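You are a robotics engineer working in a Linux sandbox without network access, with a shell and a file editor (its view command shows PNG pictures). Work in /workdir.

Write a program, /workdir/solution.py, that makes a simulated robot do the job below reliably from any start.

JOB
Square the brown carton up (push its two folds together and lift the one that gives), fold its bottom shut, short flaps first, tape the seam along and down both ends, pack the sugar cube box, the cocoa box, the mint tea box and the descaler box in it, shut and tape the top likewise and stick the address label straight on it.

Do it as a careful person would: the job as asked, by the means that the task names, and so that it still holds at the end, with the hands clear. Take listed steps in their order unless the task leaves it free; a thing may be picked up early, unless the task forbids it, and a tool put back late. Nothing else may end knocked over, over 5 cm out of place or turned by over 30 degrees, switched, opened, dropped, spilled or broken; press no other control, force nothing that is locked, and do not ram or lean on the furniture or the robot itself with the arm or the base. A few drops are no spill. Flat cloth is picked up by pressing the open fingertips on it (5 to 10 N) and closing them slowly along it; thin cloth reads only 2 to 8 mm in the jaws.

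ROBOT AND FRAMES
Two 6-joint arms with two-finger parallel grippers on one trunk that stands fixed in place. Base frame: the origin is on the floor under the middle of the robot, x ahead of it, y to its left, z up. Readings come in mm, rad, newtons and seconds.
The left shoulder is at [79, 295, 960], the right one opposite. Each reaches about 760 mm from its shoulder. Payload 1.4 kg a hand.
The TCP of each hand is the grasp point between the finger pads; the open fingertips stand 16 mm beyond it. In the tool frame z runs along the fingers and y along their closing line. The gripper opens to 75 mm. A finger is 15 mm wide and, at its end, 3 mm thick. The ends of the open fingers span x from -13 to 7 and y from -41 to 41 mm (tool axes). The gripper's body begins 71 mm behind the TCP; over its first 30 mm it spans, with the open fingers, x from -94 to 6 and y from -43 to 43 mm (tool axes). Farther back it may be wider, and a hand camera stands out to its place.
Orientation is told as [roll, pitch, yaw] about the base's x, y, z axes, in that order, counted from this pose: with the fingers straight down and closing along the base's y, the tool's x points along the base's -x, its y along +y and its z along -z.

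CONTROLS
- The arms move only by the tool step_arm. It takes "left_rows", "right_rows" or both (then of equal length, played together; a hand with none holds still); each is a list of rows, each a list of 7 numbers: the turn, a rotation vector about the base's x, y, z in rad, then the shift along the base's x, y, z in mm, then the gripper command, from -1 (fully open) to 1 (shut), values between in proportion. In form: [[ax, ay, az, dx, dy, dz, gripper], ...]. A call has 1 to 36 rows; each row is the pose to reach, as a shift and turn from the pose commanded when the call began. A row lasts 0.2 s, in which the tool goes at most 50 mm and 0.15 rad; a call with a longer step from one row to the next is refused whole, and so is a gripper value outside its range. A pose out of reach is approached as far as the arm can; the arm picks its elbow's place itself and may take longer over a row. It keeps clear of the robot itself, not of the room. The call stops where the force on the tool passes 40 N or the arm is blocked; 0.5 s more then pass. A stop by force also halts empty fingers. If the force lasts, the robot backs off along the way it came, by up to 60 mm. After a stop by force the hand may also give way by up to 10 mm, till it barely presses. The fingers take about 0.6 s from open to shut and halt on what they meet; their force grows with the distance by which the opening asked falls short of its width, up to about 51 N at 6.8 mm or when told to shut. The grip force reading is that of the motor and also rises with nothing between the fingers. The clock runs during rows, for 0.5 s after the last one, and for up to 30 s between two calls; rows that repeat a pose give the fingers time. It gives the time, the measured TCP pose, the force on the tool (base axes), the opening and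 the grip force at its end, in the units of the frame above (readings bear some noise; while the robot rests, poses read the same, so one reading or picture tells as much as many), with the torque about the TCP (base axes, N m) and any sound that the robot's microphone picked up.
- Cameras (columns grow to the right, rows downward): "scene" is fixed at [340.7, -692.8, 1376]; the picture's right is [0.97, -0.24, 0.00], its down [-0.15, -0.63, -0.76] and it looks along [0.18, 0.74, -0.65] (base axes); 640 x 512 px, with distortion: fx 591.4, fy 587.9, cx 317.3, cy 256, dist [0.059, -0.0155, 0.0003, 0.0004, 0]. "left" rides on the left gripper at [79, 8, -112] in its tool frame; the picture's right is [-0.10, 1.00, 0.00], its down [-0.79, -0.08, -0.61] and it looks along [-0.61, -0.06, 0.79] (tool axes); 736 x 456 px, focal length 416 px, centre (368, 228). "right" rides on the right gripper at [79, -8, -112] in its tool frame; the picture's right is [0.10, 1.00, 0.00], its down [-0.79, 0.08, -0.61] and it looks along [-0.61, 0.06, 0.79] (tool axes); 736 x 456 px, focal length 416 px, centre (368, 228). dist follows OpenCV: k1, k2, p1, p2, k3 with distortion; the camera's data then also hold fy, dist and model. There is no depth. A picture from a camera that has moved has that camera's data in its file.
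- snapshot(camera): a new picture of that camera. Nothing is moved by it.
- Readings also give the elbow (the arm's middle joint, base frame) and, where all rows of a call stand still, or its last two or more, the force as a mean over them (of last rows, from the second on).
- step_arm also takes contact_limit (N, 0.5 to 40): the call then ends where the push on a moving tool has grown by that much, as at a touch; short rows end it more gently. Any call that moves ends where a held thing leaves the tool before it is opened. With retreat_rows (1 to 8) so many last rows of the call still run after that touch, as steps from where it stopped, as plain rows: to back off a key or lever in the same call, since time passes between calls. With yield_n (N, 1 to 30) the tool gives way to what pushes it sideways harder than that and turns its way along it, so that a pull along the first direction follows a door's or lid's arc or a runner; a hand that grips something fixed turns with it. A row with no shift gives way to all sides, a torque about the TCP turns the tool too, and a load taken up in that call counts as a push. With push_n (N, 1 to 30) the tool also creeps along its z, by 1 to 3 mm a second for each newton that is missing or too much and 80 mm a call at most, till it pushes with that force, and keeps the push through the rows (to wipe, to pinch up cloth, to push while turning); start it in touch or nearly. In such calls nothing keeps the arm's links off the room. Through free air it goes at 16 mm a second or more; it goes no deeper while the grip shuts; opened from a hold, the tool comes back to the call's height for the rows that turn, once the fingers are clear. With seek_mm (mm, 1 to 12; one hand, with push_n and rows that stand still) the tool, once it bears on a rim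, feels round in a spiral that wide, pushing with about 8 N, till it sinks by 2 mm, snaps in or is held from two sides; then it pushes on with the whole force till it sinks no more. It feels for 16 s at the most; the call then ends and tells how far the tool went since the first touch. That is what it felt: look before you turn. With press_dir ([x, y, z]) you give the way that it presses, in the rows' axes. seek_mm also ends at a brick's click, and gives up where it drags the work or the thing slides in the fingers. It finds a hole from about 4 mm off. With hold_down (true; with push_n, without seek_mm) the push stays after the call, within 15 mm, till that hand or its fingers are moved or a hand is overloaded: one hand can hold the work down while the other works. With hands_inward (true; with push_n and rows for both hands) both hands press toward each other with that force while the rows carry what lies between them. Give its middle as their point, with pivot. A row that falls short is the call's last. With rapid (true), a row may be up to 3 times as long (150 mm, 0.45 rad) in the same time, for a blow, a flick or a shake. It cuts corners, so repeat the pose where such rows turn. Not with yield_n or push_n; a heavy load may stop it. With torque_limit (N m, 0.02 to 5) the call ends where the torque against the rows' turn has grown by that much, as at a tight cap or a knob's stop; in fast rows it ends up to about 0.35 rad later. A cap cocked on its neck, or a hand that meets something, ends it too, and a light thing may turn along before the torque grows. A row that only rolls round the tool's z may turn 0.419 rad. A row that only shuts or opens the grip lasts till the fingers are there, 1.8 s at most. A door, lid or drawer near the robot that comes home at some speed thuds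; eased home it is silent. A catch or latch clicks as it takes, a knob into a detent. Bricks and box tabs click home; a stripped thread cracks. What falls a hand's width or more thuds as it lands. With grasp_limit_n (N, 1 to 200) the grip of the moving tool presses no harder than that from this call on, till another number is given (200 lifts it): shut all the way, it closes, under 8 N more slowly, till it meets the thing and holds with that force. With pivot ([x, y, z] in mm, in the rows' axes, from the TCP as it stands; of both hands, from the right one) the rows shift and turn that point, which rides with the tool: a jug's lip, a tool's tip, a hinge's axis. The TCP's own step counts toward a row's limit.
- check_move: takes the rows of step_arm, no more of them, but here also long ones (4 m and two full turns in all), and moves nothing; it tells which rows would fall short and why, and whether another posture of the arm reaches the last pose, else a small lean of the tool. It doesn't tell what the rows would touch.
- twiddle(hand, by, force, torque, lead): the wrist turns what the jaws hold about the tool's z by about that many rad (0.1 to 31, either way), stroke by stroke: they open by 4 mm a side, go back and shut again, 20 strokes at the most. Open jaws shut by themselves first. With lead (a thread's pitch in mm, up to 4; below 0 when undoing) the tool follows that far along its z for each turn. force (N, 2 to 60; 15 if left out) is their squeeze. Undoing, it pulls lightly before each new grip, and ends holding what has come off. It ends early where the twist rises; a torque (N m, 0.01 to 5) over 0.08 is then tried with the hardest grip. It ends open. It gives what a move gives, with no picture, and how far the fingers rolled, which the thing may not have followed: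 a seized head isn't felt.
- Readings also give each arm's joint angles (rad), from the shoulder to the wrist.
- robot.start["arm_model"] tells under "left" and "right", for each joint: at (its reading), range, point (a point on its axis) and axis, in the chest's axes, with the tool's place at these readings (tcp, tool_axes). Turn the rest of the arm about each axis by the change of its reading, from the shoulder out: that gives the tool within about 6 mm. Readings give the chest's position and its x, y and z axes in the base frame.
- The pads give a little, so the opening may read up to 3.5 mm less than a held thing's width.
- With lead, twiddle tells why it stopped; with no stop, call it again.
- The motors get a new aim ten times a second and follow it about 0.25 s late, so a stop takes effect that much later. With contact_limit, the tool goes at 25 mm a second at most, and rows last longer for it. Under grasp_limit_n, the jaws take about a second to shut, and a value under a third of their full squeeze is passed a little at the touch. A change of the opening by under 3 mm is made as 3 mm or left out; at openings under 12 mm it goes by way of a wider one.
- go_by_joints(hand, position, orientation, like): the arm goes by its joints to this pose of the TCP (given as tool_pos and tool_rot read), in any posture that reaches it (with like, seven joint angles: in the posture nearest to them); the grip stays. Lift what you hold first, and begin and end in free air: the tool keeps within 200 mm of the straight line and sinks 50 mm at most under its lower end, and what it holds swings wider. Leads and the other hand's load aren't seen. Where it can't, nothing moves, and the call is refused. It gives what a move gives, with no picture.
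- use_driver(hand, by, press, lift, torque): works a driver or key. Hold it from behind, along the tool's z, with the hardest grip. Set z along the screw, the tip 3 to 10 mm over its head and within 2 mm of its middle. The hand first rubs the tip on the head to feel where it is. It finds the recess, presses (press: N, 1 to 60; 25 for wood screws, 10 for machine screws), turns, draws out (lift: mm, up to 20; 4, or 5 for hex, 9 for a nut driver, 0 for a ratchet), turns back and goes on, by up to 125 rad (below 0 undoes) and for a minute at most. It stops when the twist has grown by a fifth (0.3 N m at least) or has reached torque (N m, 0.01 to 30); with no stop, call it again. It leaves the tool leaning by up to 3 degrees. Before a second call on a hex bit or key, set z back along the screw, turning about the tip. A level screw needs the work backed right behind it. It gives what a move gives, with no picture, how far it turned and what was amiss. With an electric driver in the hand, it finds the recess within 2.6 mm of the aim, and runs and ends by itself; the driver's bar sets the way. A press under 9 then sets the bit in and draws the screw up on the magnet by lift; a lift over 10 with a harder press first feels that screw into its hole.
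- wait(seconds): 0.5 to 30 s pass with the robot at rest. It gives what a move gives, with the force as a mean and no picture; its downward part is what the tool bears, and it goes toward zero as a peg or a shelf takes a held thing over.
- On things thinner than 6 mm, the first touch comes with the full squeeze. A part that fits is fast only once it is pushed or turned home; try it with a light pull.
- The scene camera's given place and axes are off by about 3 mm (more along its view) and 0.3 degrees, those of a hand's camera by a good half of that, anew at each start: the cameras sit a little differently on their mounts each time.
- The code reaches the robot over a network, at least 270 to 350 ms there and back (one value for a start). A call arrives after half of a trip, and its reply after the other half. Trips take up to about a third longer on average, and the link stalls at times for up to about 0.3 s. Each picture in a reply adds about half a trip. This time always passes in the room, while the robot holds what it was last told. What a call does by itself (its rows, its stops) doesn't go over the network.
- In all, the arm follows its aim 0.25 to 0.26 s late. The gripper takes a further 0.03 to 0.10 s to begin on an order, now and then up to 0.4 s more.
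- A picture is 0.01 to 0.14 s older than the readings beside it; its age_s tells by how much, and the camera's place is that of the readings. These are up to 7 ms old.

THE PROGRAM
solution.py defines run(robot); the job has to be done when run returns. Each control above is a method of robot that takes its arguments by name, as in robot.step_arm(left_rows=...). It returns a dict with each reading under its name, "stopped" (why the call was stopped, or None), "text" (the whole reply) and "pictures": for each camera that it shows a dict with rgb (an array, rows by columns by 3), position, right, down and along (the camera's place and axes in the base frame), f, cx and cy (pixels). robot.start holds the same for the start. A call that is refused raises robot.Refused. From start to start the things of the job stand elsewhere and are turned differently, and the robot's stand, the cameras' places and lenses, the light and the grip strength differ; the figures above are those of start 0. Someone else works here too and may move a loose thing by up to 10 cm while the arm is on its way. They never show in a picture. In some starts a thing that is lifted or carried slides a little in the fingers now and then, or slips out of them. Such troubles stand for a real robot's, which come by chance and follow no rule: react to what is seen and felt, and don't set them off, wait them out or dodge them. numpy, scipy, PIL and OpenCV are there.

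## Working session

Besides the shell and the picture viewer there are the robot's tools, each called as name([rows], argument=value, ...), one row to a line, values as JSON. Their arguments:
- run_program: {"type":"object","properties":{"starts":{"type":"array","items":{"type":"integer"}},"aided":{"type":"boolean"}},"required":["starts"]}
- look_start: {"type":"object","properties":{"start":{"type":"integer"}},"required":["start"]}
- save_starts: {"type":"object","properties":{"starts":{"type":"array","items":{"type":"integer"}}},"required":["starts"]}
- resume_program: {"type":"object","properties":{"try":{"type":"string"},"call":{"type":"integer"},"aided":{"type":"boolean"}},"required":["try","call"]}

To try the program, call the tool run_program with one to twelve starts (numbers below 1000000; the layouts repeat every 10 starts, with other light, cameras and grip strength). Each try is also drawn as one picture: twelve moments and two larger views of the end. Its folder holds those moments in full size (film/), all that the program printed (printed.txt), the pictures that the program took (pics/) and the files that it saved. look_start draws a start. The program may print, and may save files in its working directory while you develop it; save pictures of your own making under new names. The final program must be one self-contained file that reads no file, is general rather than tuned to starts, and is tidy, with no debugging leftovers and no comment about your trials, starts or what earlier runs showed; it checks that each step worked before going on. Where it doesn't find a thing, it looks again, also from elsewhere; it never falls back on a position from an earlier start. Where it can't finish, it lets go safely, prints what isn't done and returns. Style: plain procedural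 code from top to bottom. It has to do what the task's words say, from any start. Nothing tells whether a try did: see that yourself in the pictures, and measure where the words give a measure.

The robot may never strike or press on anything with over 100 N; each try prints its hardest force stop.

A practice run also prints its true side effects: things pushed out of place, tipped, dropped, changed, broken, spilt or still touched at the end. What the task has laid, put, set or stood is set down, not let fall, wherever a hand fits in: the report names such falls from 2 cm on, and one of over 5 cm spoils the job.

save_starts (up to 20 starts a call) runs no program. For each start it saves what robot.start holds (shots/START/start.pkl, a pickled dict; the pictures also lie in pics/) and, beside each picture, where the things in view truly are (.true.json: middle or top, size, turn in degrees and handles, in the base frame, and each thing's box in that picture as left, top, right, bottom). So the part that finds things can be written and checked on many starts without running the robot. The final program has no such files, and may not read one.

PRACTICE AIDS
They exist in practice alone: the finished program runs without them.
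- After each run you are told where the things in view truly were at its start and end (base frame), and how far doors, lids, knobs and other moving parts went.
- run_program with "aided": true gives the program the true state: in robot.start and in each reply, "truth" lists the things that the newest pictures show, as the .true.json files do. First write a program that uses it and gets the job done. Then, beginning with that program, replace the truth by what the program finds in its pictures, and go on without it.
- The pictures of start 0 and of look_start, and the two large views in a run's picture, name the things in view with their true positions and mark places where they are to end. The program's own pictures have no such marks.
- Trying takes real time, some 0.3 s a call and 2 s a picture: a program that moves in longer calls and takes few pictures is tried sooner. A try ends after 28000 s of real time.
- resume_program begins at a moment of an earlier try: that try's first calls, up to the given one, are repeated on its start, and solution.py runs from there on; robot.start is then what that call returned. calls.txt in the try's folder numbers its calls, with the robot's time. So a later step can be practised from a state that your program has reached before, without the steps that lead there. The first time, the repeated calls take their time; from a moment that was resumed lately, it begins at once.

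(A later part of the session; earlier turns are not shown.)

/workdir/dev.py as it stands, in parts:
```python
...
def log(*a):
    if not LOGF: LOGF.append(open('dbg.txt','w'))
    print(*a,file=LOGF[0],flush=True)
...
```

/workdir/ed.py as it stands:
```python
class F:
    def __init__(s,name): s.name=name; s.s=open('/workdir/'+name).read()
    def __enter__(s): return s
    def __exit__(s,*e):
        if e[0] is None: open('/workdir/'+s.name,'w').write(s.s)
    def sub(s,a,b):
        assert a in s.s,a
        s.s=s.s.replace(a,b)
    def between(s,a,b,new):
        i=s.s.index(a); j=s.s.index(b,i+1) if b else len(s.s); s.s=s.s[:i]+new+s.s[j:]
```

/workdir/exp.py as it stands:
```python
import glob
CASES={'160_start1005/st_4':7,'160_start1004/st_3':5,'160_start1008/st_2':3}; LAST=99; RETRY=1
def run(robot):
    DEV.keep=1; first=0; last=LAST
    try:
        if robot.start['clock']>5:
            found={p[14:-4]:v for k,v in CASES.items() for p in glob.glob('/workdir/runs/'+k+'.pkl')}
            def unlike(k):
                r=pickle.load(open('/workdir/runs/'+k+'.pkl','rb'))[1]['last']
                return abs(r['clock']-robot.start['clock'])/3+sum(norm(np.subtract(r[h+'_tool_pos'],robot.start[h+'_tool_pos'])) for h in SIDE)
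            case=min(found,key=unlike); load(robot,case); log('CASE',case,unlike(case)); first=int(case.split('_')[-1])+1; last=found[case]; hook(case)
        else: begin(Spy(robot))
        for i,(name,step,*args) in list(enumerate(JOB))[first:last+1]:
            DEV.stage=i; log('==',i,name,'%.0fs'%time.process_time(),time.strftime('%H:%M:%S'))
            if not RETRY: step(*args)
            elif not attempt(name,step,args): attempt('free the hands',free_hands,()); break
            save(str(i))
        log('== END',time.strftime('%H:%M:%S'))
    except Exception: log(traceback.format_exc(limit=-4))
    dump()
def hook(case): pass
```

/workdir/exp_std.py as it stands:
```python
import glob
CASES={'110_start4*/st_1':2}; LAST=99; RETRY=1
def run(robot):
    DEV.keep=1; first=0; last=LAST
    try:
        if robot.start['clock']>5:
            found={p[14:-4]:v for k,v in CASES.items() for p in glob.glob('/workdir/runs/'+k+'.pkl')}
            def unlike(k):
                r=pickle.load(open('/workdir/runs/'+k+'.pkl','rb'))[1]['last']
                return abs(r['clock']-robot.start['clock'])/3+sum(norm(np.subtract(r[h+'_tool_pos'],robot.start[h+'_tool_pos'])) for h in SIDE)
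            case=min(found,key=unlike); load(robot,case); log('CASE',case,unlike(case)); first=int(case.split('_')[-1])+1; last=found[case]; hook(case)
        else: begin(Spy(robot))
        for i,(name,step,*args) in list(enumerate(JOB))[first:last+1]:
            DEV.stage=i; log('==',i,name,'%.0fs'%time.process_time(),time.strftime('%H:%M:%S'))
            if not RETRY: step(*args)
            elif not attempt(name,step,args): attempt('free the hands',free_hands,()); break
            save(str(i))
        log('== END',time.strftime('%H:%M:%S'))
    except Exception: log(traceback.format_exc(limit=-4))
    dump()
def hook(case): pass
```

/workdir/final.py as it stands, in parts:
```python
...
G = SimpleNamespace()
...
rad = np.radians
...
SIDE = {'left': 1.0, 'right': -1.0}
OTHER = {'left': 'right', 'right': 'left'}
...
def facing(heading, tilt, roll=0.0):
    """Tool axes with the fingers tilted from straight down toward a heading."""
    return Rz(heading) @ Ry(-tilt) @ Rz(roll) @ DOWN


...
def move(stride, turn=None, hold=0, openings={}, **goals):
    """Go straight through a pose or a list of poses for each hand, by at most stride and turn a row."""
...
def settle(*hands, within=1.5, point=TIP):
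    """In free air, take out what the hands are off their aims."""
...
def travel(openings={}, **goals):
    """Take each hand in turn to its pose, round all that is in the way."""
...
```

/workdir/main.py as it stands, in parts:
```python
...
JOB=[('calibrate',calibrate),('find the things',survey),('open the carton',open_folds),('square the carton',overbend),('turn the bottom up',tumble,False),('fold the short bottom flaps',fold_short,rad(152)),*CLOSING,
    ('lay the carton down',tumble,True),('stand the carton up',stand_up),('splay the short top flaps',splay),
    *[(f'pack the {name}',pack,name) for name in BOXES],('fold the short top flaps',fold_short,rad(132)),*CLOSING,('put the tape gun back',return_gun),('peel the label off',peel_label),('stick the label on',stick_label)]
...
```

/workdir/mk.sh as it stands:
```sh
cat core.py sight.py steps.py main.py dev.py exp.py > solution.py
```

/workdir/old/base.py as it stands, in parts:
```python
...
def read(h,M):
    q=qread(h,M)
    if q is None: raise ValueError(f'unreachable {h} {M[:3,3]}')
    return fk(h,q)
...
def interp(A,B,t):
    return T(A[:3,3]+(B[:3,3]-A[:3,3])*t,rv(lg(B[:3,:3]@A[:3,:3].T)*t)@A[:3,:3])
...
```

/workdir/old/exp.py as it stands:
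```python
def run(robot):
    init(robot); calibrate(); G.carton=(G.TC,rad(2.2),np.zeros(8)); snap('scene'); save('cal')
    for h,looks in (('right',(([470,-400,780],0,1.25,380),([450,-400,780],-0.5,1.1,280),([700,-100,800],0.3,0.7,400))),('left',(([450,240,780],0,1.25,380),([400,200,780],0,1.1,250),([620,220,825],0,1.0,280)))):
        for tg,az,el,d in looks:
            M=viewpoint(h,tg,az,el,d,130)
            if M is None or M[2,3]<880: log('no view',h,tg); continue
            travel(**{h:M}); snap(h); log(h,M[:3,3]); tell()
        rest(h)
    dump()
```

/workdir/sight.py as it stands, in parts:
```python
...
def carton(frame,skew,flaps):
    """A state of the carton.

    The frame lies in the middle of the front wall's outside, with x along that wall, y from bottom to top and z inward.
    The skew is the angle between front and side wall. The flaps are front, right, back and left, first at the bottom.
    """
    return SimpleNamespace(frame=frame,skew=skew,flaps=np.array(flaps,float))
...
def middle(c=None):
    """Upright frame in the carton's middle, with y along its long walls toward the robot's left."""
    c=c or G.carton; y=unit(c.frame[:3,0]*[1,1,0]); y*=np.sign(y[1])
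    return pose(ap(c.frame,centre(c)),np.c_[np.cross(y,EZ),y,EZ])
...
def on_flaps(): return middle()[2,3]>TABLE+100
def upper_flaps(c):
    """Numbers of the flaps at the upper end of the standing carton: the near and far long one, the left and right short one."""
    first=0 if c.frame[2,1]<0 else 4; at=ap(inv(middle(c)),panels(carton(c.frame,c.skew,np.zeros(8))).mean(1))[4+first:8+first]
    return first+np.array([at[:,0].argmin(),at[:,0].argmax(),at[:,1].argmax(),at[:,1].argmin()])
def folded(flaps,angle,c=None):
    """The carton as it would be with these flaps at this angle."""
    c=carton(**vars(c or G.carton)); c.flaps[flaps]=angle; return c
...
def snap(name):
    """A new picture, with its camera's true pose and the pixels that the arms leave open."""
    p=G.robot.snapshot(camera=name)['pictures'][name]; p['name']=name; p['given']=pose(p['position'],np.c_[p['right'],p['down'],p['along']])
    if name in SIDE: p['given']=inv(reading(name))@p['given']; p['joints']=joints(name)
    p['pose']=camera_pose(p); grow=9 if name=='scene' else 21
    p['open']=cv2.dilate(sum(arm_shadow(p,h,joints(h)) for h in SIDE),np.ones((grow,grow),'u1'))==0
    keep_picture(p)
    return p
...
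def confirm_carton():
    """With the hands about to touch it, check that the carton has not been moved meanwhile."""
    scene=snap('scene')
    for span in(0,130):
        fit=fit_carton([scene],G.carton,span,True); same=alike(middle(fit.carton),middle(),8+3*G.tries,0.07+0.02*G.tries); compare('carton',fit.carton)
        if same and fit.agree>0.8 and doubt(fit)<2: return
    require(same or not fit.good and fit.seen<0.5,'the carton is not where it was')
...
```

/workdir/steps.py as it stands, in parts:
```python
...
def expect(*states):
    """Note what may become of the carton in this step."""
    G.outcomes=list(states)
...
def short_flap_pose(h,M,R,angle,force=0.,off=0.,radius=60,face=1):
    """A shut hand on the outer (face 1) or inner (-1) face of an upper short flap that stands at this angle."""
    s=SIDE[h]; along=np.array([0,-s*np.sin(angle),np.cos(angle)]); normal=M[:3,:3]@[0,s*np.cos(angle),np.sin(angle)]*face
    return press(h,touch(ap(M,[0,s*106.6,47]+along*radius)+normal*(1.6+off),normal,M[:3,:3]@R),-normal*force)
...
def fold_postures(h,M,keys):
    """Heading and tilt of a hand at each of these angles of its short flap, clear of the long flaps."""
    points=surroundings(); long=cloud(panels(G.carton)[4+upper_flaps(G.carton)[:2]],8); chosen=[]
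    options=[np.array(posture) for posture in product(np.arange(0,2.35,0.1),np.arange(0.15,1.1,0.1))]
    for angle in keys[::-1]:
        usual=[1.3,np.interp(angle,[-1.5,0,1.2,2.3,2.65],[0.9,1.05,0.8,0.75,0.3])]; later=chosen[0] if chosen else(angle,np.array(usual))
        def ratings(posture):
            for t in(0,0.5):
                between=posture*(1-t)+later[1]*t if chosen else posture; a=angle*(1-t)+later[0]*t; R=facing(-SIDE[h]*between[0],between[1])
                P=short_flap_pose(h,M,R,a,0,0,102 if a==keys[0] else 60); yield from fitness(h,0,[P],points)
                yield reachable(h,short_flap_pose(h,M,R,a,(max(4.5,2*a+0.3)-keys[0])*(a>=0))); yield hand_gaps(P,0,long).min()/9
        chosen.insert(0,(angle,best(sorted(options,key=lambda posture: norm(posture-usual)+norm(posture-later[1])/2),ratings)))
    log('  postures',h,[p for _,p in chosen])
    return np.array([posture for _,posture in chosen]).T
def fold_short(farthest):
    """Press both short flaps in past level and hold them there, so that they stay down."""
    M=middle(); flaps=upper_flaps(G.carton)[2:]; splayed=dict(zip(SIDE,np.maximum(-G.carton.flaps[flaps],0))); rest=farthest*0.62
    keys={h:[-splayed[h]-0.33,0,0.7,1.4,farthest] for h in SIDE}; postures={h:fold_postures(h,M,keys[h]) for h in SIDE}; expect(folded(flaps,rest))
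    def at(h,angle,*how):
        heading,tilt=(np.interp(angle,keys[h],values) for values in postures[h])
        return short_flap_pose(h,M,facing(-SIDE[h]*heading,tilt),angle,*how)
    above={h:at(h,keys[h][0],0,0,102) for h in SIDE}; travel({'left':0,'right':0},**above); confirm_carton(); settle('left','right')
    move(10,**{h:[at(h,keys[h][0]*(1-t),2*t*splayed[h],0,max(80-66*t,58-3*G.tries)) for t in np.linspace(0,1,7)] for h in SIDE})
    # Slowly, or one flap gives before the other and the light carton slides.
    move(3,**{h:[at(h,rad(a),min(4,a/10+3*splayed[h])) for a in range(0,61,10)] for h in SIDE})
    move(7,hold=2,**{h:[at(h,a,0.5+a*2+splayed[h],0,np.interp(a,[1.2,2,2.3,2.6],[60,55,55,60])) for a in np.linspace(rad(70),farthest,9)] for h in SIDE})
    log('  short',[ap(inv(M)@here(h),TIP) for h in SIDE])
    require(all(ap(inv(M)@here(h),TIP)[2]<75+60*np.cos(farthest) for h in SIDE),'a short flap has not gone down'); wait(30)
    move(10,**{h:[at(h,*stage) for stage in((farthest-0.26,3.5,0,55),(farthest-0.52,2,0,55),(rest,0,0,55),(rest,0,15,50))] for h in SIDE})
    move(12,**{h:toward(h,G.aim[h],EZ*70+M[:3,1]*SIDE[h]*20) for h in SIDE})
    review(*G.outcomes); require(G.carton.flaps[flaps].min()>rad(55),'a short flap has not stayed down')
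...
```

resume_program(try="160_start1005", call=132, aided=true)

```text
start 1005: the program ran to its end; ended at 875 s after 158 calls; force stops 0; side effects: none; picture: runs/168_start1005/film.png
truly, at the start (base frame, mm): brown carton middle [508.0, -119.0, 752.0], turned -74.0 degrees; sugar cube box middle [424.0, 153.0, 768.0], turned 20.0 degrees; brown carton inside top [465.0, -131.0, 828.0], turned -74.0 degrees; cocoa box middle [412.0, 259.0, 770.0], turned -13.0 degrees; mint tea box middle [537.0, 156.0, 770.0], turned -15.0 degrees; descaler box middle [534.0, 264.0, 765.0], turned -2.0 degrees; address label middle [668.0, 182.0, 825.0], turned -69.0 degrees; brown carton left bottom flap middle [418.0, -113.0, 758.0], turned to 0.0 degrees (shut 90.0, open 0.0); brown carton front bottom flap middle [423.0, -143.0, 752.0], turned to 0.0 degrees (shut 90.0, open 0.0); brown carton left wall middle [500.0, -90.0, 758.0], turned to 2.0 degrees (shut 90.0, open 0.0); brown carton back bottom flap middle [464.0, -287.0, 761.0], turned to 0.0 degrees (shut 90.0, open 0.0); brown carton right bottom flap middle [477.0, -315.0, 754.0], turned to -0.0 degrees (shut 90.0, open 0.0); brown carton back wall middle [550.0, -263.0, 761.0], turned to 178.0 degrees (shut 90.0, open 0.0); brown carton left top flap middle [582.0, -66.0, 758.0], turned to 0.0 degrees (shut 90.0, open 0.0); brown carton front top flap middle [594.0, -94.0, 752.0], turned to 0.0 degrees (shut 90.0, open 0.0); teal t-shirt middle [488.0, 492.0, 799.0], its own corners (two of the hem, then the upper outer ends) [[495.0, 400.0, 758.0], [470.0, 503.0, 757.0], [611.0, 412.0, 767.0], [428.0, 425.0, 756.0]], the middle of its top edge [519.0, 601.0, 759.0], 12% lying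 open
truly, at the end (base frame, mm): brown carton middle [447.0, -151.0, 876.0], turned -34.0 degrees; sugar cube box middle [407.0, 193.0, 768.0], turned 17.0 degrees; cocoa box middle [412.0, 261.0, 770.0], turned -10.0 degrees; mint tea box middle [552.0, 167.0, 770.0], turned -24.0 degrees; descaler box middle [534.0, 264.0, 765.0], turned -2.0 degrees; address label middle [668.0, 182.0, 825.0], turned -69.0 degrees; teal t-shirt middle [488.0, 492.0, 799.0], its own corners (two of the hem, then the upper outer ends) [[495.0, 400.0, 758.0], [470.0, 503.0, 757.0], [611.0, 412.0, 767.0], [428.0, 425.0, 756.0]], the middle of its top edge [519.0, 601.0, 759.0], 12% lying open; kit crate middle [510.0, 501.0, 792.0], turned 0.0 degrees; red tape gun middle [507.0, -464.0, 779.0], turned 2.0 degrees; brown carton front bottom flap middle [461.0, -129.0, 955.0], turned to 42.9 degrees (shut 90.0, open 0.0)
truly, parts that move: brown carton left bottom flap turns from 90 (shut) to 0 (open) degrees: 0 at the start, 0 to 104.8 on the way, 98.1 at the end; brown carton front bottom flap turns from 90 (shut) to 0 (open) degrees: 0 at the start, -31.7 to 76.7 on the way, 42.9 at the end; brown carton left wall turns from 90 (shut) to 0 (open) degrees: 2 at the start, 2 to 88.3 on the way, 87.9 at the end; brown carton back bottom flap turns from 90 (shut) to 0 (open) degrees: 0 at the start, -7.4 to 76.6 on the way, 42.8 at the end; brown carton right bottom flap turns from 90 (shut) to 0 (open) degrees: -0 at the start, -0 to 164.3 on the way, 100.1 at the end; brown carton back wall turns from 90 (shut) to 0 (open) degrees: 178 at the start, 91.7 to 178 on the way, 92.1 at the end; brown carton left top flap turns from 90 (shut) to 0 (open) degrees: 0 at the start, 0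 to 2.9 on the way, 1.4 at the end; brown carton front top flap turns from 90 (shut) to 0 (open) degrees: 0 at the start, -10.2 to 1.7 on the way, 1.3 at the end
Could not fold the short bottom flaps: a short flap has not gone down.
Could not fold the short bottom flaps: the carton does not slide to its place.
Could not fold the short bottom flaps: a short flap has not gone down.
Could not fold the short bottom flaps: a short flap has not stayed down.
```

resume_program(try="160_start1004", call=107, aided=true)

```text
start 1004: the program ran to its end; ended at 442 s after 43 calls; force stops 0; side effects: none; picture: runs/169_start1004/film.png
truly, at the start (base frame, mm): brown carton middle [405.0, -56.0, 752.0], turned -90.0 degrees; sugar cube box middle [310.0, 144.0, 768.0], turned 0.0 degrees; brown carton inside top [360.0, -56.0, 828.0], turned -90.0 degrees; cocoa box middle [310.0, 244.0, 770.0], turned 0.0 degrees; mint tea box middle [435.0, 144.0, 770.0], turned 0.0 degrees; descaler box middle [435.0, 244.0, 765.0], turned 0.0 degrees; address label middle [564.0, 169.0, 825.0], turned -90.0 degrees; brown carton left bottom flap middle [320.0, -26.0, 758.0], turned to 0.0 degrees (shut 90.0, open 0.0); brown carton front bottom flap middle [316.0, -56.0, 752.0], turned to 0.0 degrees (shut 90.0, open 0.0); brown carton left wall middle [405.0, -26.0, 758.0], turned to 2.0 degrees (shut 90.0, open 0.0); brown carton back bottom flap middle [316.0, -206.0, 761.0], turned to 0.0 degrees (shut 90.0, open 0.0); brown carton right bottom flap middle [320.0, -236.0, 754.0], turned to -0.0 degrees (shut 90.0, open 0.0); brown carton back wall middle [405.0, -206.0, 761.0], turned to 178.0 degrees (shut 90.0, open 0.0); brown carton left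 top flap middle [490.0, -26.0, 758.0], turned to 0.0 degrees (shut 90.0, open 0.0); brown carton front top flap middle [494.0, -56.0, 752.0], turned to 0.0 degrees (shut 90.0, open 0.0); brown carton right wall middle [405.0, -236.0, 754.0], turned to 2.0 degrees (shut 90.0, open 0.0)
truly, at the end (base frame, mm): brown carton middle [342.0, -23.0, 876.0], turned -88.0 degrees; sugar cube box middle [310.0, 144.0, 768.0], turned 0.0 degrees; brown carton inside top [419.0, -20.0, 921.0], turned -88.0 degrees; cocoa box middle [310.0, 244.0, 770.0], turned 0.0 degrees; mint tea box middle [435.0, 144.0, 770.0], turned 0.0 degrees; address label middle [564.0, 169.0, 825.0], turned -90.0 degrees; teal t-shirt middle [388.0, 492.0, 799.0], its own corners (two of the hem, then the upper outer ends) [[395.0, 400.0, 758.0], [370.0, 503.0, 757.0], [511.0, 412.0, 767.0], [328.0, 425.0, 756.0]], the middle of its top edge [419.0, 601.0, 759.0], 12% lying open; kit crate middle [410.0, 501.0, 792.0], turned 0.0 degrees; red tape gun middle [429.0, -431.0, 779.0], turned 0.0 degrees
truly, parts that move: brown carton left bottom flap turns from 90 (shut) to 0 (open) degrees: 0 at the start, 0 to 162.1 on the way, 98.8 at the end; brown carton front bottom flap turns from 90 (shut) to 0 (open) degrees: 0 at the start, 0 to 0.1 on the way, 0 at the end; brown carton left wall turns from 90 (shut) to 0 (open) degrees: 2 at the start, 2 to 135 on the way, 88.4 at the end; brown carton back bottom flap turns from 90 (shut) to 0 (open) degrees: 0 at the start, 0 to 0 on the way, 0 at the end; brown carton right bottom flap turns from 90 (shut) to 0 (open) degrees: -0 at the start, -0 to 165.7 on the way, 101.1 at the end; brown carton back wall turns from 90 (shut) to 0 (open)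 degrees: 178 at the start, 45 to 178 on the way, 91.6 at the end; brown carton left top flap turns from 90 (shut) to 0 (open) degrees: 0 at the start, 0 to 0 on the way, 0 at the end; brown carton front top flap turns from 90 (shut) to 0 (open) degrees: 0 at the start, 0 to 0.3 on the way, 0.3 at the end
```

```bash
cd /workdir && grep -v -e fold_lean -e "best of" -e postures -e locate runs/168_start1005/dbg.txt | cut -c1-200 | grep -n -e "^#1[34]" -e short -e TROUBLE -e "SEE carton" -e == | head -60; ls runs/168_start1005/pics | grep png | head -20 | tr '\n' ' '
```

```text
2:== 5 fold the short bottom flaps 1s 17:43:22
3:#133 t=354 L [ 432.3  144.1 1023.6] e=[-0.   1.1  0.9] F=[-0.9  0.5  0.2] w=0.0; 
4:#134 t=360 R [ 446.2 -187.  1023.6] e=[0.6 0.7 2.6] F=[-4.1  0.3 -2.2] w=0.0; 
6:  SEE carton [445. -21. 877.] 92 sk 87 [-1 -4  2  2  0  0  0  0] err [ 4.8 -3.   0.6] -0.5 true sk 87 [0 0 0 0 2 0 0 1] tilt 0
7:#136 t=362 R [ 446.7 -187.1 1022.3] e=[1.2 0.6 1.3] F=[-2.9  0.6 -1.1] w=0.0; 
8:#137 t=363 R [ 445.1 -187.1 1020.6] e=[-0.5  0.6 -0.4] F=[-1.4  1.   0.4] w=0.0; 
9:#138 t=366 L [433.8 109.2 992. ] e=[0.2 1.2 4.8] F=[-3.1  1.8 -0.4] w=0.0; R [ 445.  -149.4  986.7] e=[ 1.1 -0.4 -0.7] F=[ 6.6 -2.6  1.9] w=0.0; 
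10:#139 t=373 L [437.4  58.  977.3] e=[10.8  9.3 24.4] F=[-4.7  7.4  4. ] w=0.0; R [ 439.2 -115.2  951.3] e=[  6.6 -27.1  -4.3] F=[-3.8 -8.2  0.2] w=0.0; 
11:#140 t=379 L [458.8  45.4 951.6] e=[ 33.6 -46.1  73.4] F=[-4.4 -0.5 18. ] w=0.0; R [ 451.4 -112.2  929.8] e=[16.  16.9 49.4] F=[-7.1 -3.7 14.5] w=0.0; 
12:  short [array([22.4, 57.2, 61. ]), array([  7.6, -85.8,  38.1])]
13:TROUBLE a short flap has not gone down [('fold_short', 1074)]
14:#141 t=381 L [469.   40.  956.9] e=[ 23.1 -22.9  34. ] F=[ 3.3 -1.3  3.5] w=0.0; R [ 441.8 -119.3  932.3] e=[-11.6  -8.4   1.8] F=[2.9 0.2 3.7] w=0.0; ['stops so far: 1', 'stopped in row 6 (left hand)
15:#142 t=382 L [469.   39.9 957.6] e=[-0.  -0.1  0.7] F=[-3.8  3.  -1. ] w=0.0; ['stops so far: 1']
16:#143 t=383 R [ 440.6 -119.9  932.1] e=[-1.2 -0.6 -0.2] F=[-4.5 -2.1  0.8] w=0.0; ['stops so far: 1']
17:#144 t=385 L [460.6  51.7 993.8] e=[-0.4  0.4 -6. ] F=[ 5.6 -4.9  1.4] w=0.0; ['stops so far: 1']
18:#145 t=386 L [ 456.3   57.1 1015.3] e=[-1.4  1.2 -1.5] F=[-4.9  3.4 -3.5] w=0.0; ['stops so far: 1']
19:#146 t=388 L [ 456.3   57.1 1015.3] e=[-1.4  1.2 -1.5] F=[-4.   1.9 -2.6] w=0.0; ['stops so far: 1']
20:#147 t=389 L [ 456.5   57.  1015.9] e=[-1.1  1.1 -0.9] F=[-4.1  1.6 -2.3] w=0.0; ['stops so far: 1']
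21:#148 t=390 R [ 440.  -123.7  970.6] e=[-2.   1.2 -1.9] F=[-5.9 -3.1 -3.7] w=0.0; ['stops so far: 1']
22:#149 t=392 R [ 440.  -123.7  970.6] e=[-2.   1.2 -1.9] F=[-5.1 -1.7 -2.3] w=0.0; ['stops so far: 1']
30:  SEE carton [484.   6. 877.] 98 sk 82 [-2 68 -1 54  0  0  0  0]
38:  SEE carton [484.   6. 877.] 98 sk 82 [ 5 68 -1 54  0  0  0  0] err [ 1.7 -4.5  0.8] -0.1 true sk 81 [-14  19  -1  37  -1  -1   0   1] tilt 0
40:  SEE carton [484.   6. 877.] 98 sk 82 [ 5 68 -1 54  0  0  0  0] err [ 1.6 -4.5  0.8] -0.1 true sk 81 [-14  19  -1  37  -1  -1   0   1] tilt 0
51:  SEE carton [478. -23. 877.] 112 sk 71 [-3 72 -2 53  0  0  0  0]
56:  SEE carton [477. -24. 877.] 112 sk 71 [-3 72 -3 53  0  0  0  0] err [ 1.5 -4.2  0.8] -0.1 true sk 71 [-14  17  -4  34   0  -1   0   1] tilt 0
58:  SEE carton [477. -24. 877.] 112 sk 71 [-3 72 -3 53  0  0  0  0] err [ 1.5 -4.2  0.8] -0.1 true sk 71 [-14  17  -4  34   0  -1   0   1] tilt 0
70:  SEE carton [474. -22. 877.] 115 sk 71 [-14  73  -2  53   0   0   0   0]
75:  SEE carton [474. -22. 877.] 115 sk 71 [-14  73  -2  51   0   0   0   0] err [ 2.2 -3.8  0.8] 0.0 true sk 70 [-14  16  -3  32   0  -1   0   1] tilt 0
77:  SEE carton [474. -22. 877.] 115 sk 71 [-14  73  -2  51   0   0   0   0] err [ 2.2 -3.8  0.8] 0.0 true sk 70 [-14  16  -3  32   0  -1   0   1] tilt 0
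88:  SEE carton [470. -22. 877.] 115 sk 69 [-15  73  -2  53   0   0   0   0]
89:TROUBLE the carton does not slide to its place [('recover', 1402), ('slide', 947)]
93:  SEE carton [470. -22. 877.] 115 sk 69 [-15  73  -2  53   0   0   0   0]
98:  SEE carton [470. -22. 877.] 114 sk 69 [-15  73  -2  53   0   0   0   0] err [ 3.  -3.8  0.8] -0.5 true sk 69 [-14  15  -3  53   0  -1   0   1] tilt 0
105:  short [array([18.2, 53.1, 58.8]), array([  3.3, -91.9,  39.1])]
106:TROUBLE a short flap has not gone down [('fold_short', 1074)]
121:  SEE carton [484.  14. 877.] 118 sk 82 [-15  16  -1  39   0   0   0   0]
125:  SEE carton [484.  14. 877.] 118 sk 82 [-15  16  -1  39   0   0   0   0] err [ 2.2 -4.4  0.9] -0.2 true sk 82 [-15  19  -1  39  -1  -1   8   0] tilt 0
133:  short [array([ -7.2, 101.4,  -8.8]), array([  -1.5, -105. ,  -12.2])]
140:  SEE carton [453.  61. 877.] 110 sk 88 [-16  27   0  82   0   0   0   0] err [ 2.1 -5.4  1. ] -0.1 true sk 87 [-16  27   0  79   0   0   0   0] tilt 0
141:TROUBLE a short flap has not stayed down [('fold_short', 1077)]
144:  SEE carton [453.  61. 877.] 110 sk 88 [-16  27   0  82   0   0   0   0] err [ 2.  -5.4  1. ] -0.2 true sk 87 [-16  27   0  79   0   0   0   0] tilt 0
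149:  SEE carton [453.  62. 877.] 110 sk 88 [-16  27   0  82   0   0   0   0] err [ 2.4 -4.5  1. ] -0.0 true sk 87 [-15  26   0  82   0  -1   0   2] tilt 0
157:  short [array([-5.7, 83.8, -3.8]), array([  0.6, -80.7,   1.3])]
164:  SEE carton [454.  61. 877.] 110 sk 88 [-16 104   0 106   0   0   0   0] err [ 2.2 -4.9  2.1] -0.4 true sk 87 [-16 104   0 105   0   0   0   0] tilt 1
166:== 6 fold the far long flap 33s 17:47:07
172:  SEE carton [453.  60. 877.] 110 sk 88 [-16 102  -1 106   0   0   0   0] err [ 1.1 -5.9  0.8] -0.3 true sk 87 [-15 105  -1 105   0  -1   8   1] tilt 0
184:  SEE carton [492. -87. 877.] 147 sk 87 [-16 104   1 104   0   0   0   0]
187:  SEE carton [492. -87. 877.] 147 sk 87 [-16 104   1 104   0   0   0   0] err [ 2.9 -1.9  0.8] 0.4 true sk 87 [-15 103  -1 103   0   0   7   1] tilt 0
200:  SEE carton [494. -87. 877.] 146 sk 88 [-15 101  43  99   0   0   0   0]
202:== 7 fold the near long flap 38s 17:47:54
206:  SEE carton [494. -87. 877.] 146 sk 88 [-16  99  44  98   0   0   0   0] err [ 2.5 -2.5  0.8] 0.2 true sk 88 [-15 100  43  98   0   0   0   1] tilt 0
219:  SEE carton [495. -90. 877.] 146 sk 88 [ 43 101  44  99   0   0   0   0]
221:== END 17:48:18
168_scene.png 171_scene.png 192_scene.png 193_scene.png 196_scene.png 206_scene.png 209_scene.png 220_scene.png 223_scene.png 232_scene.png 233_scene.png 234_scene.png 237_scene.png 256_scene.png 257_scene.png 260_scene.png 274_scene.png 275_scene.png 276_scene.png 279_scene.png 
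```

```bash
cd /workdir && cat > probe_short.py <<'E'
def probe(farthest):
    M=middle(); flaps=upper_flaps(G.carton)[2:]; splayed=dict(zip(SIDE,np.maximum(-G.carton.flaps[flaps],0))); rest=farthest*0.62
    keys={h:[-splayed[h]-0.33,0,0.7,1.4,farthest] for h in SIDE}; postures={h:fold_postures(h,M,keys[h]) for h in SIDE}; expect(folded(flaps,rest))
    def at(h,angle,*how):
        heading,tilt=(np.interp(angle,keys[h],values) for values in postures[h])
        return short_flap_pose(h,M,facing(-SIDE[h]*heading,tilt),angle,*how)
    travel({'left':0,'right':0},**{h:at(h,keys[h][0],0,0,102) for h in SIDE}); confirm_carton(); settle('left','right')
    def look():
        t={}
        for cam in('scene',): snap(cam); t.update(DEV.truth)
        log({k[13:]:(v.get('now'),v.get('centre')) for k,v in t.items() if k.startswith('brown') and 'top' not in k})
    def both(a,stages): return {h:[at(h,rad(s[k][0]),*s[k][1:]) for s in stages] for k,h in enumerate((a,OTHER[a]))}
    move(10,**both(FIRST,[((-15,0,0,80),(-15,0,0,80)),((-8,0,0,66),(-10,0,0,44)),((0,0,0,66),(0,0,0,44))]))
    move(5,**both(FIRST,[((10,4,0,66),(6,4,0,44)),((20,5,0,66),(9,5,0,44)),((35,5,0,64),(8,4,0,44))])); look()
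    move(8,**both(FIRST,[((20,0,4,64),(0,0,4,44)),((20,0,4,46),(0,0,4,66))])); look()
    move(5,**both(FIRST,[((20,0,0,46),(0,0,0,66)),((30,4.5,0,46),(10,4,0,66)),((33,6,0,46),(20,5,0,66)),((32,5,0,46),(35,5,0,64))])); look()
    move(6,**both(FIRST,[((45,5,0,56),(45,5,0,60)),((60,4,0,60),(60,4,0,60))])); look()
JOB[5]=('probe',probe,rad(152))
E
sed -e "s/^CASES=.*/CASES={'160_start1005\/st_4':5}; LAST=99; RETRY=0; FIRST='right'/" exp_std.py > exp.py; cat probe_short.py >> exp.py; sh mk.sh
```

```text
(no output)
```

resume_program(try="160_start1005", call=132, aided=true)

```text
start 1005: the program ran to its end; ended at 381 s after 14 calls; force stops 0; side effects: parcel left bottom is still touched; parcel right bottom is still touched; picture: runs/170_start1005/film.png
truly, at the start (base frame, mm): brown carton middle [508.0, -119.0, 752.0], turned -74.0 degrees; sugar cube box middle [424.0, 153.0, 768.0], turned 20.0 degrees; brown carton inside top [465.0, -131.0, 828.0], turned -74.0 degrees; cocoa box middle [412.0, 259.0, 770.0], turned -13.0 degrees; mint tea box middle [537.0, 156.0, 770.0], turned -15.0 degrees; descaler box middle [534.0, 264.0, 765.0], turned -2.0 degrees; address label middle [668.0, 182.0, 825.0], turned -69.0 degrees; brown carton left bottom flap middle [418.0, -113.0, 758.0], turned to 0.0 degrees (shut 90.0, open 0.0); brown carton front bottom flap middle [423.0, -143.0, 752.0], turned to 0.0 degrees (shut 90.0, open 0.0); brown carton left wall middle [500.0, -90.0, 758.0], turned to 2.0 degrees (shut 90.0, open 0.0); brown carton back bottom flap middle [464.0, -287.0, 761.0], turned to 0.0 degrees (shut 90.0, open 0.0); brown carton right bottom flap middle [477.0, -315.0, 754.0], turned to -0.0 degrees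 (shut 90.0, open 0.0); brown carton back wall middle [550.0, -263.0, 761.0], turned to 178.0 degrees (shut 90.0, open 0.0); brown carton left top flap middle [582.0, -66.0, 758.0], turned to 0.0 degrees (shut 90.0, open 0.0); brown carton front top flap middle [594.0, -94.0, 752.0], turned to 0.0 degrees (shut 90.0, open 0.0); teal t-shirt middle [488.0, 492.0, 799.0], its own corners (two of the hem, then the upper outer ends) [[495.0, 400.0, 758.0], [470.0, 503.0, 757.0], [611.0, 412.0, 767.0], [428.0, 425.0, 756.0]], the middle of its top edge [519.0, 601.0, 759.0], 12% lying open
truly, at the end (base frame, mm): brown carton middle [384.0, 6.0, 876.0], turned -59.0 degrees; address label middle [668.0, 182.0, 825.0], turned -69.0 degrees; brown carton front bottom flap middle [383.0, 5.0, 965.0], turned to -1.5 degrees (shut 90.0, open 0.0); brown carton right bottom flap middle [506.0, -118.0, 961.0], turned to 3.2 degrees (shut 90.0, open 0.0); brown carton back bottom flap middle [520.0, -62.0, 965.0], turned to -1.3 degrees (shut 90.0, open 0.0); brown carton left wall middle [398.0, 63.0, 876.0], turned to 30.8 degrees (shut 90.0, open 0.0); brown carton right wall middle [506.0, -120.0, 876.0], turned to 30.8 degrees (shut 90.0, open 0.0); brown carton back wall middle [520.0, -62.0, 876.0], turned to 149.2 degrees (shut 90.0, open 0.0); brown carton right top flap middle [505.0, -120.0, 792.0], turned to -0.1 degrees (shut 90.0, open 0.0); brown carton front top flap middle [384.0, 6.0, 788.0], turned to -0.3 degrees (shut 90.0, open 0.0); brown carton back top flap middle [520.0, -62.0, 788.0], turned to -0.6 degrees (shut 90.0, open 0.0); label feeder middle [692.0, 191.0, 787.0], turned -69.0 degrees; red tape gun middle [507.0, -464.0, 779.0], turned 2.0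 degrees
truly, parts that move: brown carton left bottom flap turns from 90 (shut) to 0 (open) degrees: 0 at the start, 0 to 10.1 on the way, 3.5 at the end; brown carton front bottom flap turns from 90 (shut) to 0 (open) degrees: 0 at the start, -4.6 to 0 on the way, -1.5 at the end; brown carton left wall turns from 90 (shut) to 0 (open) degrees: 2 at the start, 2 to 86.6 on the way, 30.8 at the end; brown carton back bottom flap turns from 90 (shut) to 0 (open) degrees: 0 at the start, -1.3 to 0 on the way, -1.3 at the end; brown carton right bottom flap turns from 90 (shut) to 0 (open) degrees: -0 at the start, -0 to 3.2 on the way, 3.2 at the end; brown carton back wall turns from 90 (shut) to 0 (open) degrees: 178 at the start, 93.4 to 178 on the way, 149.2 at the end; brown carton left top flap turns from 90 (shut) to 0 (open) degrees: 0 at the start, 0 to 1.3 on the way, 1.1 at the end; brown carton front top flap turns from 90 (shut) to 0 (open) degrees: 0 at the start, -1 to 1.5 on the way, -0.3 at the end
```

```bash
cd /workdir && grep -v -e fold_lean -e "best of" -e postures runs/170_start1005/dbg.txt | cut -c1-420 | tail -12
```

```text
#137 t=363 R [ 445.1 -188.3 1021.5] e=[-0.5 -0.6  0.5] F=[3.5 0.1 3. ] w=0.0; 
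#138 t=366 L [434.8 107.6 977.7] e=[ 1.1 -0.4  4.6] F=[-1.7  1.  -0.2] w=0.0; R [ 442.8 -150.5  993.9] e=[-1.3 -1.3 -1.5] F=[ 3.6 -1.9  0.4] w=0.0; 
#139 t=370 L [431.4  93.1 976.4] e=[ 3.   4.8 -2. ] F=[5.7 0.9 0.7] w=0.0; R [ 435.  -100.3  985.5] e=[ 2.1 -4.2  6.5] F=[-3.  -2.4 -0.1] w=0.0; 
{'': (None, [390.0, 3.0, 876.0]), 'right bottom flap': (3.2, [510.0, -103.0, 961.0]), 'front bottom flap': (-1.4, [389.0, 3.0, 965.0]), 'right wall': (55.5, [510.0, -105.0, 876.0]), 'back bottom flap': (-1.0, [542.0, -19.0, 965.0]), 'back wall': (124.5, [541.0, -20.0, 876.0])}
#141 t=373 L [432.2 111.8 995.8] e=[-1.4 -0.3  0.6] F=[-0.2 -1.1 -1.7] w=0.0; R [ 443.5 -134.2  979.8] e=[-0.2 -0.2  2.7] F=[-0.4  0.2  3.5] w=0.0; 
{'': (None, [393.0, -27.0, 876.0]), 'left bottom flap': (1.4, [421.0, 76.0, 961.0]), 'right bottom flap': (1.2, [517.0, -113.0, 961.0]), 'front bottom flap': (-1.3, [392.0, -27.0, 965.0]), 'right wall': (68.3, [517.0, -114.0, 876.0]), 'back bottom flap': (-1.0, [546.0, -10.0, 965.0])}
#143 t=377 L [431.4  60.2 997.7] e=[ 5.1  4.8 19.6] F=[-4.6  5.8  3.5] w=0.0; R [ 439.6 -114.9  970.9] e=[ 6.5 -7.   3.8] F=[ 0.2 -0.9 -1.7] w=0.0; 
{'': (None, [396.0, -10.0, 876.0]), 'left bottom flap': (10.1, [424.0, 63.0, 961.0]), 'right bottom flap': (1.5, [514.0, -124.0, 961.0]), 'front bottom flap': (-4.6, [393.0, -12.0, 965.0]), 'right wall': (50.5, [514.0, -125.0, 876.0]), 'back bottom flap': (-1.0, [545.0, -45.0, 965.0]), 'back wall': (129.5, [544.0, -45.0, 876.0])}
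#145 t=380 L [435.2  51.1 959.5] e=[8.1 2.3 6.4] F=[-3.2  2.7 -0.3] w=0.0; R [438.4 -95.9 958.8] e=[ 5.4 -6.9  4.1] F=[ 2.7 -2.6  3. ] w=0.0; 
{'': (None, [384.0, 6.0, 876.0]), 'front bottom flap': (-1.5, [383.0, 5.0, 965.0]), 'right bottom flap': (3.2, [506.0, -118.0, 961.0]), 'back bottom flap': (-1.3, [520.0, -62.0, 965.0]), 'right wall': (30.8, [506.0, -120.0, 876.0]), 'back wall': (149.2, [520.0, -62.0, 876.0])}
SAVED 5 call 146
== END 17:54:47
```

```bash
cd /workdir && python3 - <<'E'
s=open('probe_short.py').read()
i=s.index("    move(5,**both(FIRST,[((10,4"); j=s.index("JOB[5]")
s=s[:i]+"""    look()
    for t in np.linspace(0,1,9)[1:]:
        move(5,**both(FIRST,[((20*t,min(5,8*t),0,66),(9*t,min(5,8*t),0,44))])); look()
        if t in(0.25,0.75): snap('right'); snap('left')
"""+s[j:]
s=s.replace("log({k[13:]:(v.get('now'),v.get('centre')) for k,v in t.items() if k.startswith('brown') and 'top' not in k})","log([(k[13:23],v.get('now'),v.get('centre')) for k,v in sorted(t.items()) if k.startswith('brown') and k[13:18] in('right','left ') and 'top' not in k])")
open('probe_short2.py','w').write(s)
E
sed -e "s/^CASES=.*/CASES={'160_start1005\/st_4':5}; LAST=99; RETRY=0; FIRST='right'/" exp_std.py > exp.py; cat probe_short2.py >> exp.py; sh mk.sh
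```

```text
(no output)
```

resume_program(try="160_start1005", call=132, aided=true)

```text
start 1005: the program ran to its end; ended at 382 s after 27 calls; force stops 0; side effects: parcel left bottom is still touched; parcel right bottom is still touched; picture: runs/171_start1005/film.png
truly, at the start (base frame, mm): brown carton middle [508.0, -119.0, 752.0], turned -74.0 degrees; sugar cube box middle [424.0, 153.0, 768.0], turned 20.0 degrees; brown carton inside top [465.0, -131.0, 828.0], turned -74.0 degrees; cocoa box middle [412.0, 259.0, 770.0], turned -13.0 degrees; mint tea box middle [537.0, 156.0, 770.0], turned -15.0 degrees; descaler box middle [534.0, 264.0, 765.0], turned -2.0 degrees; address label middle [668.0, 182.0, 825.0], turned -69.0 degrees; brown carton left bottom flap middle [418.0, -113.0, 758.0], turned to 0.0 degrees (shut 90.0, open 0.0); brown carton front bottom flap middle [423.0, -143.0, 752.0], turned to 0.0 degrees (shut 90.0, open 0.0); brown carton left wall middle [500.0, -90.0, 758.0], turned to 2.0 degrees (shut 90.0, open 0.0); brown carton back bottom flap middle [464.0, -287.0, 761.0], turned to 0.0 degrees (shut 90.0, open 0.0); brown carton right bottom flap middle [477.0, -315.0, 754.0], turned to -0.0 degrees (shut 90.0, open 0.0); brown carton back wall middle [550.0, -263.0, 761.0], turned to 178.0 degrees (shut 90.0, open 0.0); brown carton left top flap middle [582.0, -66.0, 758.0], turned to 0.0 degrees (shut 90.0, open 0.0); brown carton front top flap middle [594.0, -94.0, 752.0], turned to 0.0 degrees (shut 90.0, open 0.0); teal t-shirt middle [488.0, 492.0, 799.0], its own corners (two of the hem, then the upper outer ends) [[495.0, 400.0, 758.0], [470.0, 503.0, 757.0], [611.0, 412.0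, 767.0], [428.0, 425.0, 756.0]], the middle of its top edge [519.0, 601.0, 759.0], 12% lying open
truly, at the end (base frame, mm): brown carton middle [362.0, -16.0, 876.0], turned -88.0 degrees; address label middle [668.0, 182.0, 825.0], turned -69.0 degrees; brown carton left bottom flap middle [435.0, 84.0, 961.0], turned to 7.8 degrees (shut 90.0, open 0.0); brown carton right bottom flap middle [442.0, -114.0, 960.0], turned to 16.8 degrees (shut 90.0, open 0.0); brown carton left wall middle [435.0, 89.0, 876.0], turned to 86.6 degrees (shut 90.0, open 0.0); brown carton right wall middle [442.0, -125.0, 876.0], turned to 86.6 degrees (shut 90.0, open 0.0); brown carton front bottom flap middle [362.0, -16.0, 965.0], turned to 0.0 degrees (shut 90.0, open 0.0); brown carton back bottom flap middle [515.0, -20.0, 965.0], turned to 0.0 degrees (shut 90.0, open 0.0); brown carton back wall middle [515.0, -20.0, 876.0], turned to 93.4 degrees (shut 90.0, open 0.0); brown carton left top flap middle [435.0, 88.0, 792.0], turned to 1.3 degrees (shut 90.0, open 0.0); brown carton right top flap middle [442.0, -125.0, 792.0], turned to -0.1 degrees (shut 90.0, open 0.0); brown carton front top flap middle [363.0, -16.0, 788.0], turned to 1.5 degrees (shut 90.0, open 0.0); brown carton back top flap middle [515.0, -20.0, 788.0], turned to 0.1 degrees (shut 90.0, open 0.0); label feeder middle [692.0, 191.0, 787.0], turned -69.0 degrees; red tape gun middle [507.0, -464.0, 779.0], turned 2.0 degrees; teal t-shirt middle [488.0, 492.0, 799.0], its own corners (two of the hem, then the upper outer ends) [[495.0, 400.0, 758.0], [470.0, 503.0, 757.0], [611.0, 412.0, 767.0], [428.0, 425.0, 756.0]], the middle of its top edge [519.0, 601.0, 759.0], 12% lying open
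truly, parts that move: brown carton left bottom flap turns from 90 (shut) to 0 (open) degrees: 0 at the start, 0 to 7.8 on the way, 7.8 at the end; brown carton front bottom flap turns from 90 (shut) to 0 (open) degrees: 0 at the start, 0 to 0 on the way, 0 at the end; brown carton left wall turns from 90 (shut) to 0 (open) degrees: 2 at the start, 2 to 86.6 on the way, 86.6 at the end; brown carton back bottom flap turns from 90 (shut) to 0 (open) degrees: 0 at the start, 0 to 0 on the way, 0 at the end; brown carton right bottom flap turns from 90 (shut) to 0 (open) degrees: -0 at the start, -0 to 16.8 on the way, 16.8 at the end; brown carton back wall turns from 90 (shut) to 0 (open) degrees: 178 at the start, 93.4 to 178 on the way, 93.4 at the end; brown carton left top flap turns from 90 (shut) to 0 (open) degrees: 0 at the start, 0 to 1.3 on the way, 1.3 at the end; brown carton front top flap turns from 90 (shut) to 0 (open) degrees: 0 at the start, 0 to 1.5 on the way, 1.5 at the end
```

```bash
cd /workdir && grep -v -e fold_lean -e "best of" -e postures runs/171_start1005/dbg.txt | cut -c1-320 | tail -21; ls runs/171_start1005/pics | grep png | tr '\n' ' '
```

```text
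#137 t=363 R [ 446.  -187.7 1021.4] e=[ 0.4 -0.1  0.4] F=[ 1.2 -0.6  1. ] w=0.0; 
#138 t=366 L [434.  107.4 976.7] e=[ 0.4 -0.6  3.5] F=[-5.7  1.9 -2. ] w=0.0; R [ 443.2 -150.8  994.7] e=[-0.8 -1.6 -0.6] F=[ 4.8 -2.2  1.1] w=0.0; 
[('left botto', 0.0, [435.0, 89.0, 961.0]), ('left wall', 86.6, [435.0, 89.0, 876.0]), ('right bott', -0.0, [444.0, -125.0, 961.0]), ('right wall', 86.6, [444.0, -125.0, 876.0])]
#140 t=368 L [433.7 103.2 977.9] e=[ 1.2 -0.6  2.8] F=[0.4 2.1 0. ] w=0.0; R [ 441.2 -143.8  996.4] e=[-1.2 -1.2 -0.5] F=[-1.3 -1.1 -2.1] w=0.0; 
[('left botto', 0.0, [435.0, 89.0, 961.0]), ('right bott', -0.0, [444.0, -125.0, 961.0]), ('right wall', 86.6, [444.0, -125.0, 876.0])]
#142 t=369 L [431.2  99.7 978.4] e=[-0.2  0.2  1.7] F=[-4.2 -0.8 -2.6] w=0.0; R [ 440.6 -139.2  998.8] e=[-0.1 -3.   0.7] F=[-6.6  0.5 -1.5] w=0.0; 
[('left botto', 1.1, [435.0, 88.0, 961.0]), ('right bott', 1.3, [444.0, -124.0, 961.0]), ('right wall', 86.6, [444.0, -125.0, 876.0])]
#146 t=372 L [430.   97.4 978.9] e=[-0.1  2.1  0.9] F=[-2.9  3.1 -0.2] w=0.0; R [ 439.3 -134.2  998.9] e=[ 0.5 -4.3  0.3] F=[-3.3 -1.8 -1.1] w=0.0; 
[('left botto', 2.3, [435.0, 87.0, 961.0]), ('left wall', 86.6, [435.0, 89.0, 876.0]), ('right bott', 4.7, [443.0, -122.0, 961.0]), ('right wall', 86.6, [443.0, -125.0, 876.0])]
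#148 t=374 L [431.   95.6 981. ] e=[2.4 4.4 1.8] F=[-1.2  2.  -0.1] w=0.0; R [ 439.  -130.3  999. ] e=[ 2.1 -6.6  0.3] F=[-7.9 -0.3 -2.6] w=0.0; 
[('left botto', 4.2, [435.0, 86.0, 961.0]), ('left wall', 86.6, [435.0, 89.0, 876.0]), ('right bott', 7.4, [443.0, -120.0, 961.0]), ('right wall', 86.6, [443.0, -125.0, 876.0])]
#150 t=376 L [429.2  92.4 981.6] e=[2.1 5.2 1.4] F=[-5.8  2.2 -1.6] w=0.0; R [ 438.6 -126.3  998.4] e=[ 3.8 -8.6  0.2] F=[-2.  -3.5  0. ] w=0.0; 
[('left botto', 7.1, [435.0, 84.0, 961.0]), ('left wall', 86.6, [435.0, 89.0, 876.0]), ('right bott', 10.8, [442.0, -118.0, 961.0]), ('right wall', 86.6, [442.0, -125.0, 876.0])]
#152 t=377 L [429.1  92.  980.1] e=[2.1 5.8 0.2] F=[-3.2  3.1 -1.4] w=0.0; R [ 438.4 -122.2  998. ] e=[ 3.9 -7.4  1.1] F=[-3.6 -4.  -0.2] w=0.0; 
[('left botto', 7.2, [435.0, 84.0, 961.0]), ('left wall', 86.6, [435.0, 89.0, 876.0]), ('right bott', 13.3, [442.0, -116.0, 960.0]), ('right wall', 86.6, [442.0, -125.0, 876.0])]
#156 t=380 L [430.5  91.9 979.8] e=[3.6 6.7 0.4] F=[-3.8  2.9 -0.9] w=0.0; R [ 438.2 -120.   997.9] e=[ 3.9 -7.9  2.6] F=[-0.2 -4.6  1.1] w=0.0; 
[('left botto', 7.5, [435.0, 84.0, 961.0]), ('left wall', 86.6, [435.0, 89.0, 876.0]), ('right bott', 14.6, [442.0, -115.0, 960.0]), ('right wall', 86.6, [442.0, -125.0, 876.0])]
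#158 t=382 L [430.4  91.2 979.7] e=[3.6 6.8 0.8] F=[-3.4  4.5 -1.9] w=0.0; R [ 438.8 -117.8  997.2] e=[ 4.9 -8.6  3.5] F=[-3.6 -3.9 -0.7] w=0.0; 
[('left botto', 7.8, [435.0, 84.0, 961.0]), ('left wall', 86.6, [435.0, 89.0, 876.0]), ('right bott', 16.8, [442.0, -114.0, 960.0]), ('right wall', 86.6, [442.0, -125.0, 876.0])]
SAVED 5 call 159
== END 17:56:09
168_scene.png 171_scene.png 175_scene.png 177_scene.png 179_scene.png 180_right.png 181_left.png 183_scene.png 185_scene.png 187_scene.png 189_scene.png 190_right.png 191_left.png 193_scene.png 195_scene.png 
```

```bash
cd /workdir && cp steps.py steps_v171.py && python3 - <<'E'
from ed import F
with F('steps.py') as f:
    f.sub("""    options=[np.array(posture) for posture in product(np.arange(0,2.35,0.1),np.arange(0.15,1.1,0.1))]
""","""    options=[np.array(posture) for posture in product(np.arange(0,2.35,0.1),np.arange(0.15,1.1,0.1))]
    # An upright finger meets the flap's edge with its slanted side, and so presses the empty carton onto the table.
    first=[0.15,0.15,0.25,0.7] if on_flaps() else [0.9,1.05,1,0.9]
""")
    f.sub("np.interp(angle,[-1.5,0,1.2,2.3,2.65],[0.9,1.05,0.8,0.75,0.3])","np.interp(angle,[-1.5,0,0.3,0.7,1.2,2.3,2.65],first+[0.8,0.75,0.3])")
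    f.sub("keys={h:[-splayed[h]-0.33,0,0.7,1.4,farthest]","keys={h:[-splayed[h]-0.33,0,0.3,0.7,1.4,farthest]")
    f.sub("    # Slowly, or one flap gives before the other and the light carton slides.\n    move(3,","    move(7,")
E
cat > probe_short.py <<'E'
def probe(farthest):
    M=middle(); flaps=upper_flaps(G.carton)[2:]; splayed=dict(zip(SIDE,np.maximum(-G.carton.flaps[flaps],0))); rest=farthest*0.62
    keys={h:[-splayed[h]-0.33,0,0.3,0.7,1.4,farthest] for h in SIDE}; postures={h:fold_postures(h,M,keys[h]) for h in SIDE}; expect(folded(flaps,rest))
    def at(h,angle,*how):
        heading,tilt=(np.interp(angle,keys[h],values) for values in postures[h])
        return short_flap_pose(h,M,facing(-SIDE[h]*heading,tilt),angle,*how)
    travel({'left':0,'right':0},**{h:at(h,keys[h][0],0,0,102) for h in SIDE}); confirm_carton(); settle('left','right')
    def look():
        t={}
        for cam in('scene',): snap(cam); t.update(DEV.truth)
        log([(k[13:23],v.get('now'),v.get('centre')) for k,v in sorted(t.items()) if k.startswith('brown') and k[13:18] in('right','left ') and 'top' not in k])
    move(10,**{h:[at(h,keys[h][0]*(1-t),2*t*splayed[h],0,max(80-66*t,58)) for t in np.linspace(0,1,7)] for h in SIDE}); look()
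    move(10,**{h:[at(h,rad(a),min(4,a/10+3*splayed[h])) for a in range(0,61,10)] for h in SIDE}); look()
JOB[5]=('probe',probe,rad(152))
E
sed -e "s/^CASES=.*/CASES={'160_start1005\/st_4':5}; LAST=99; RETRY=0/" exp_std.py > exp.py; cat probe_short.py >> exp.py; sh mk.sh
```

```text
(no output)
```

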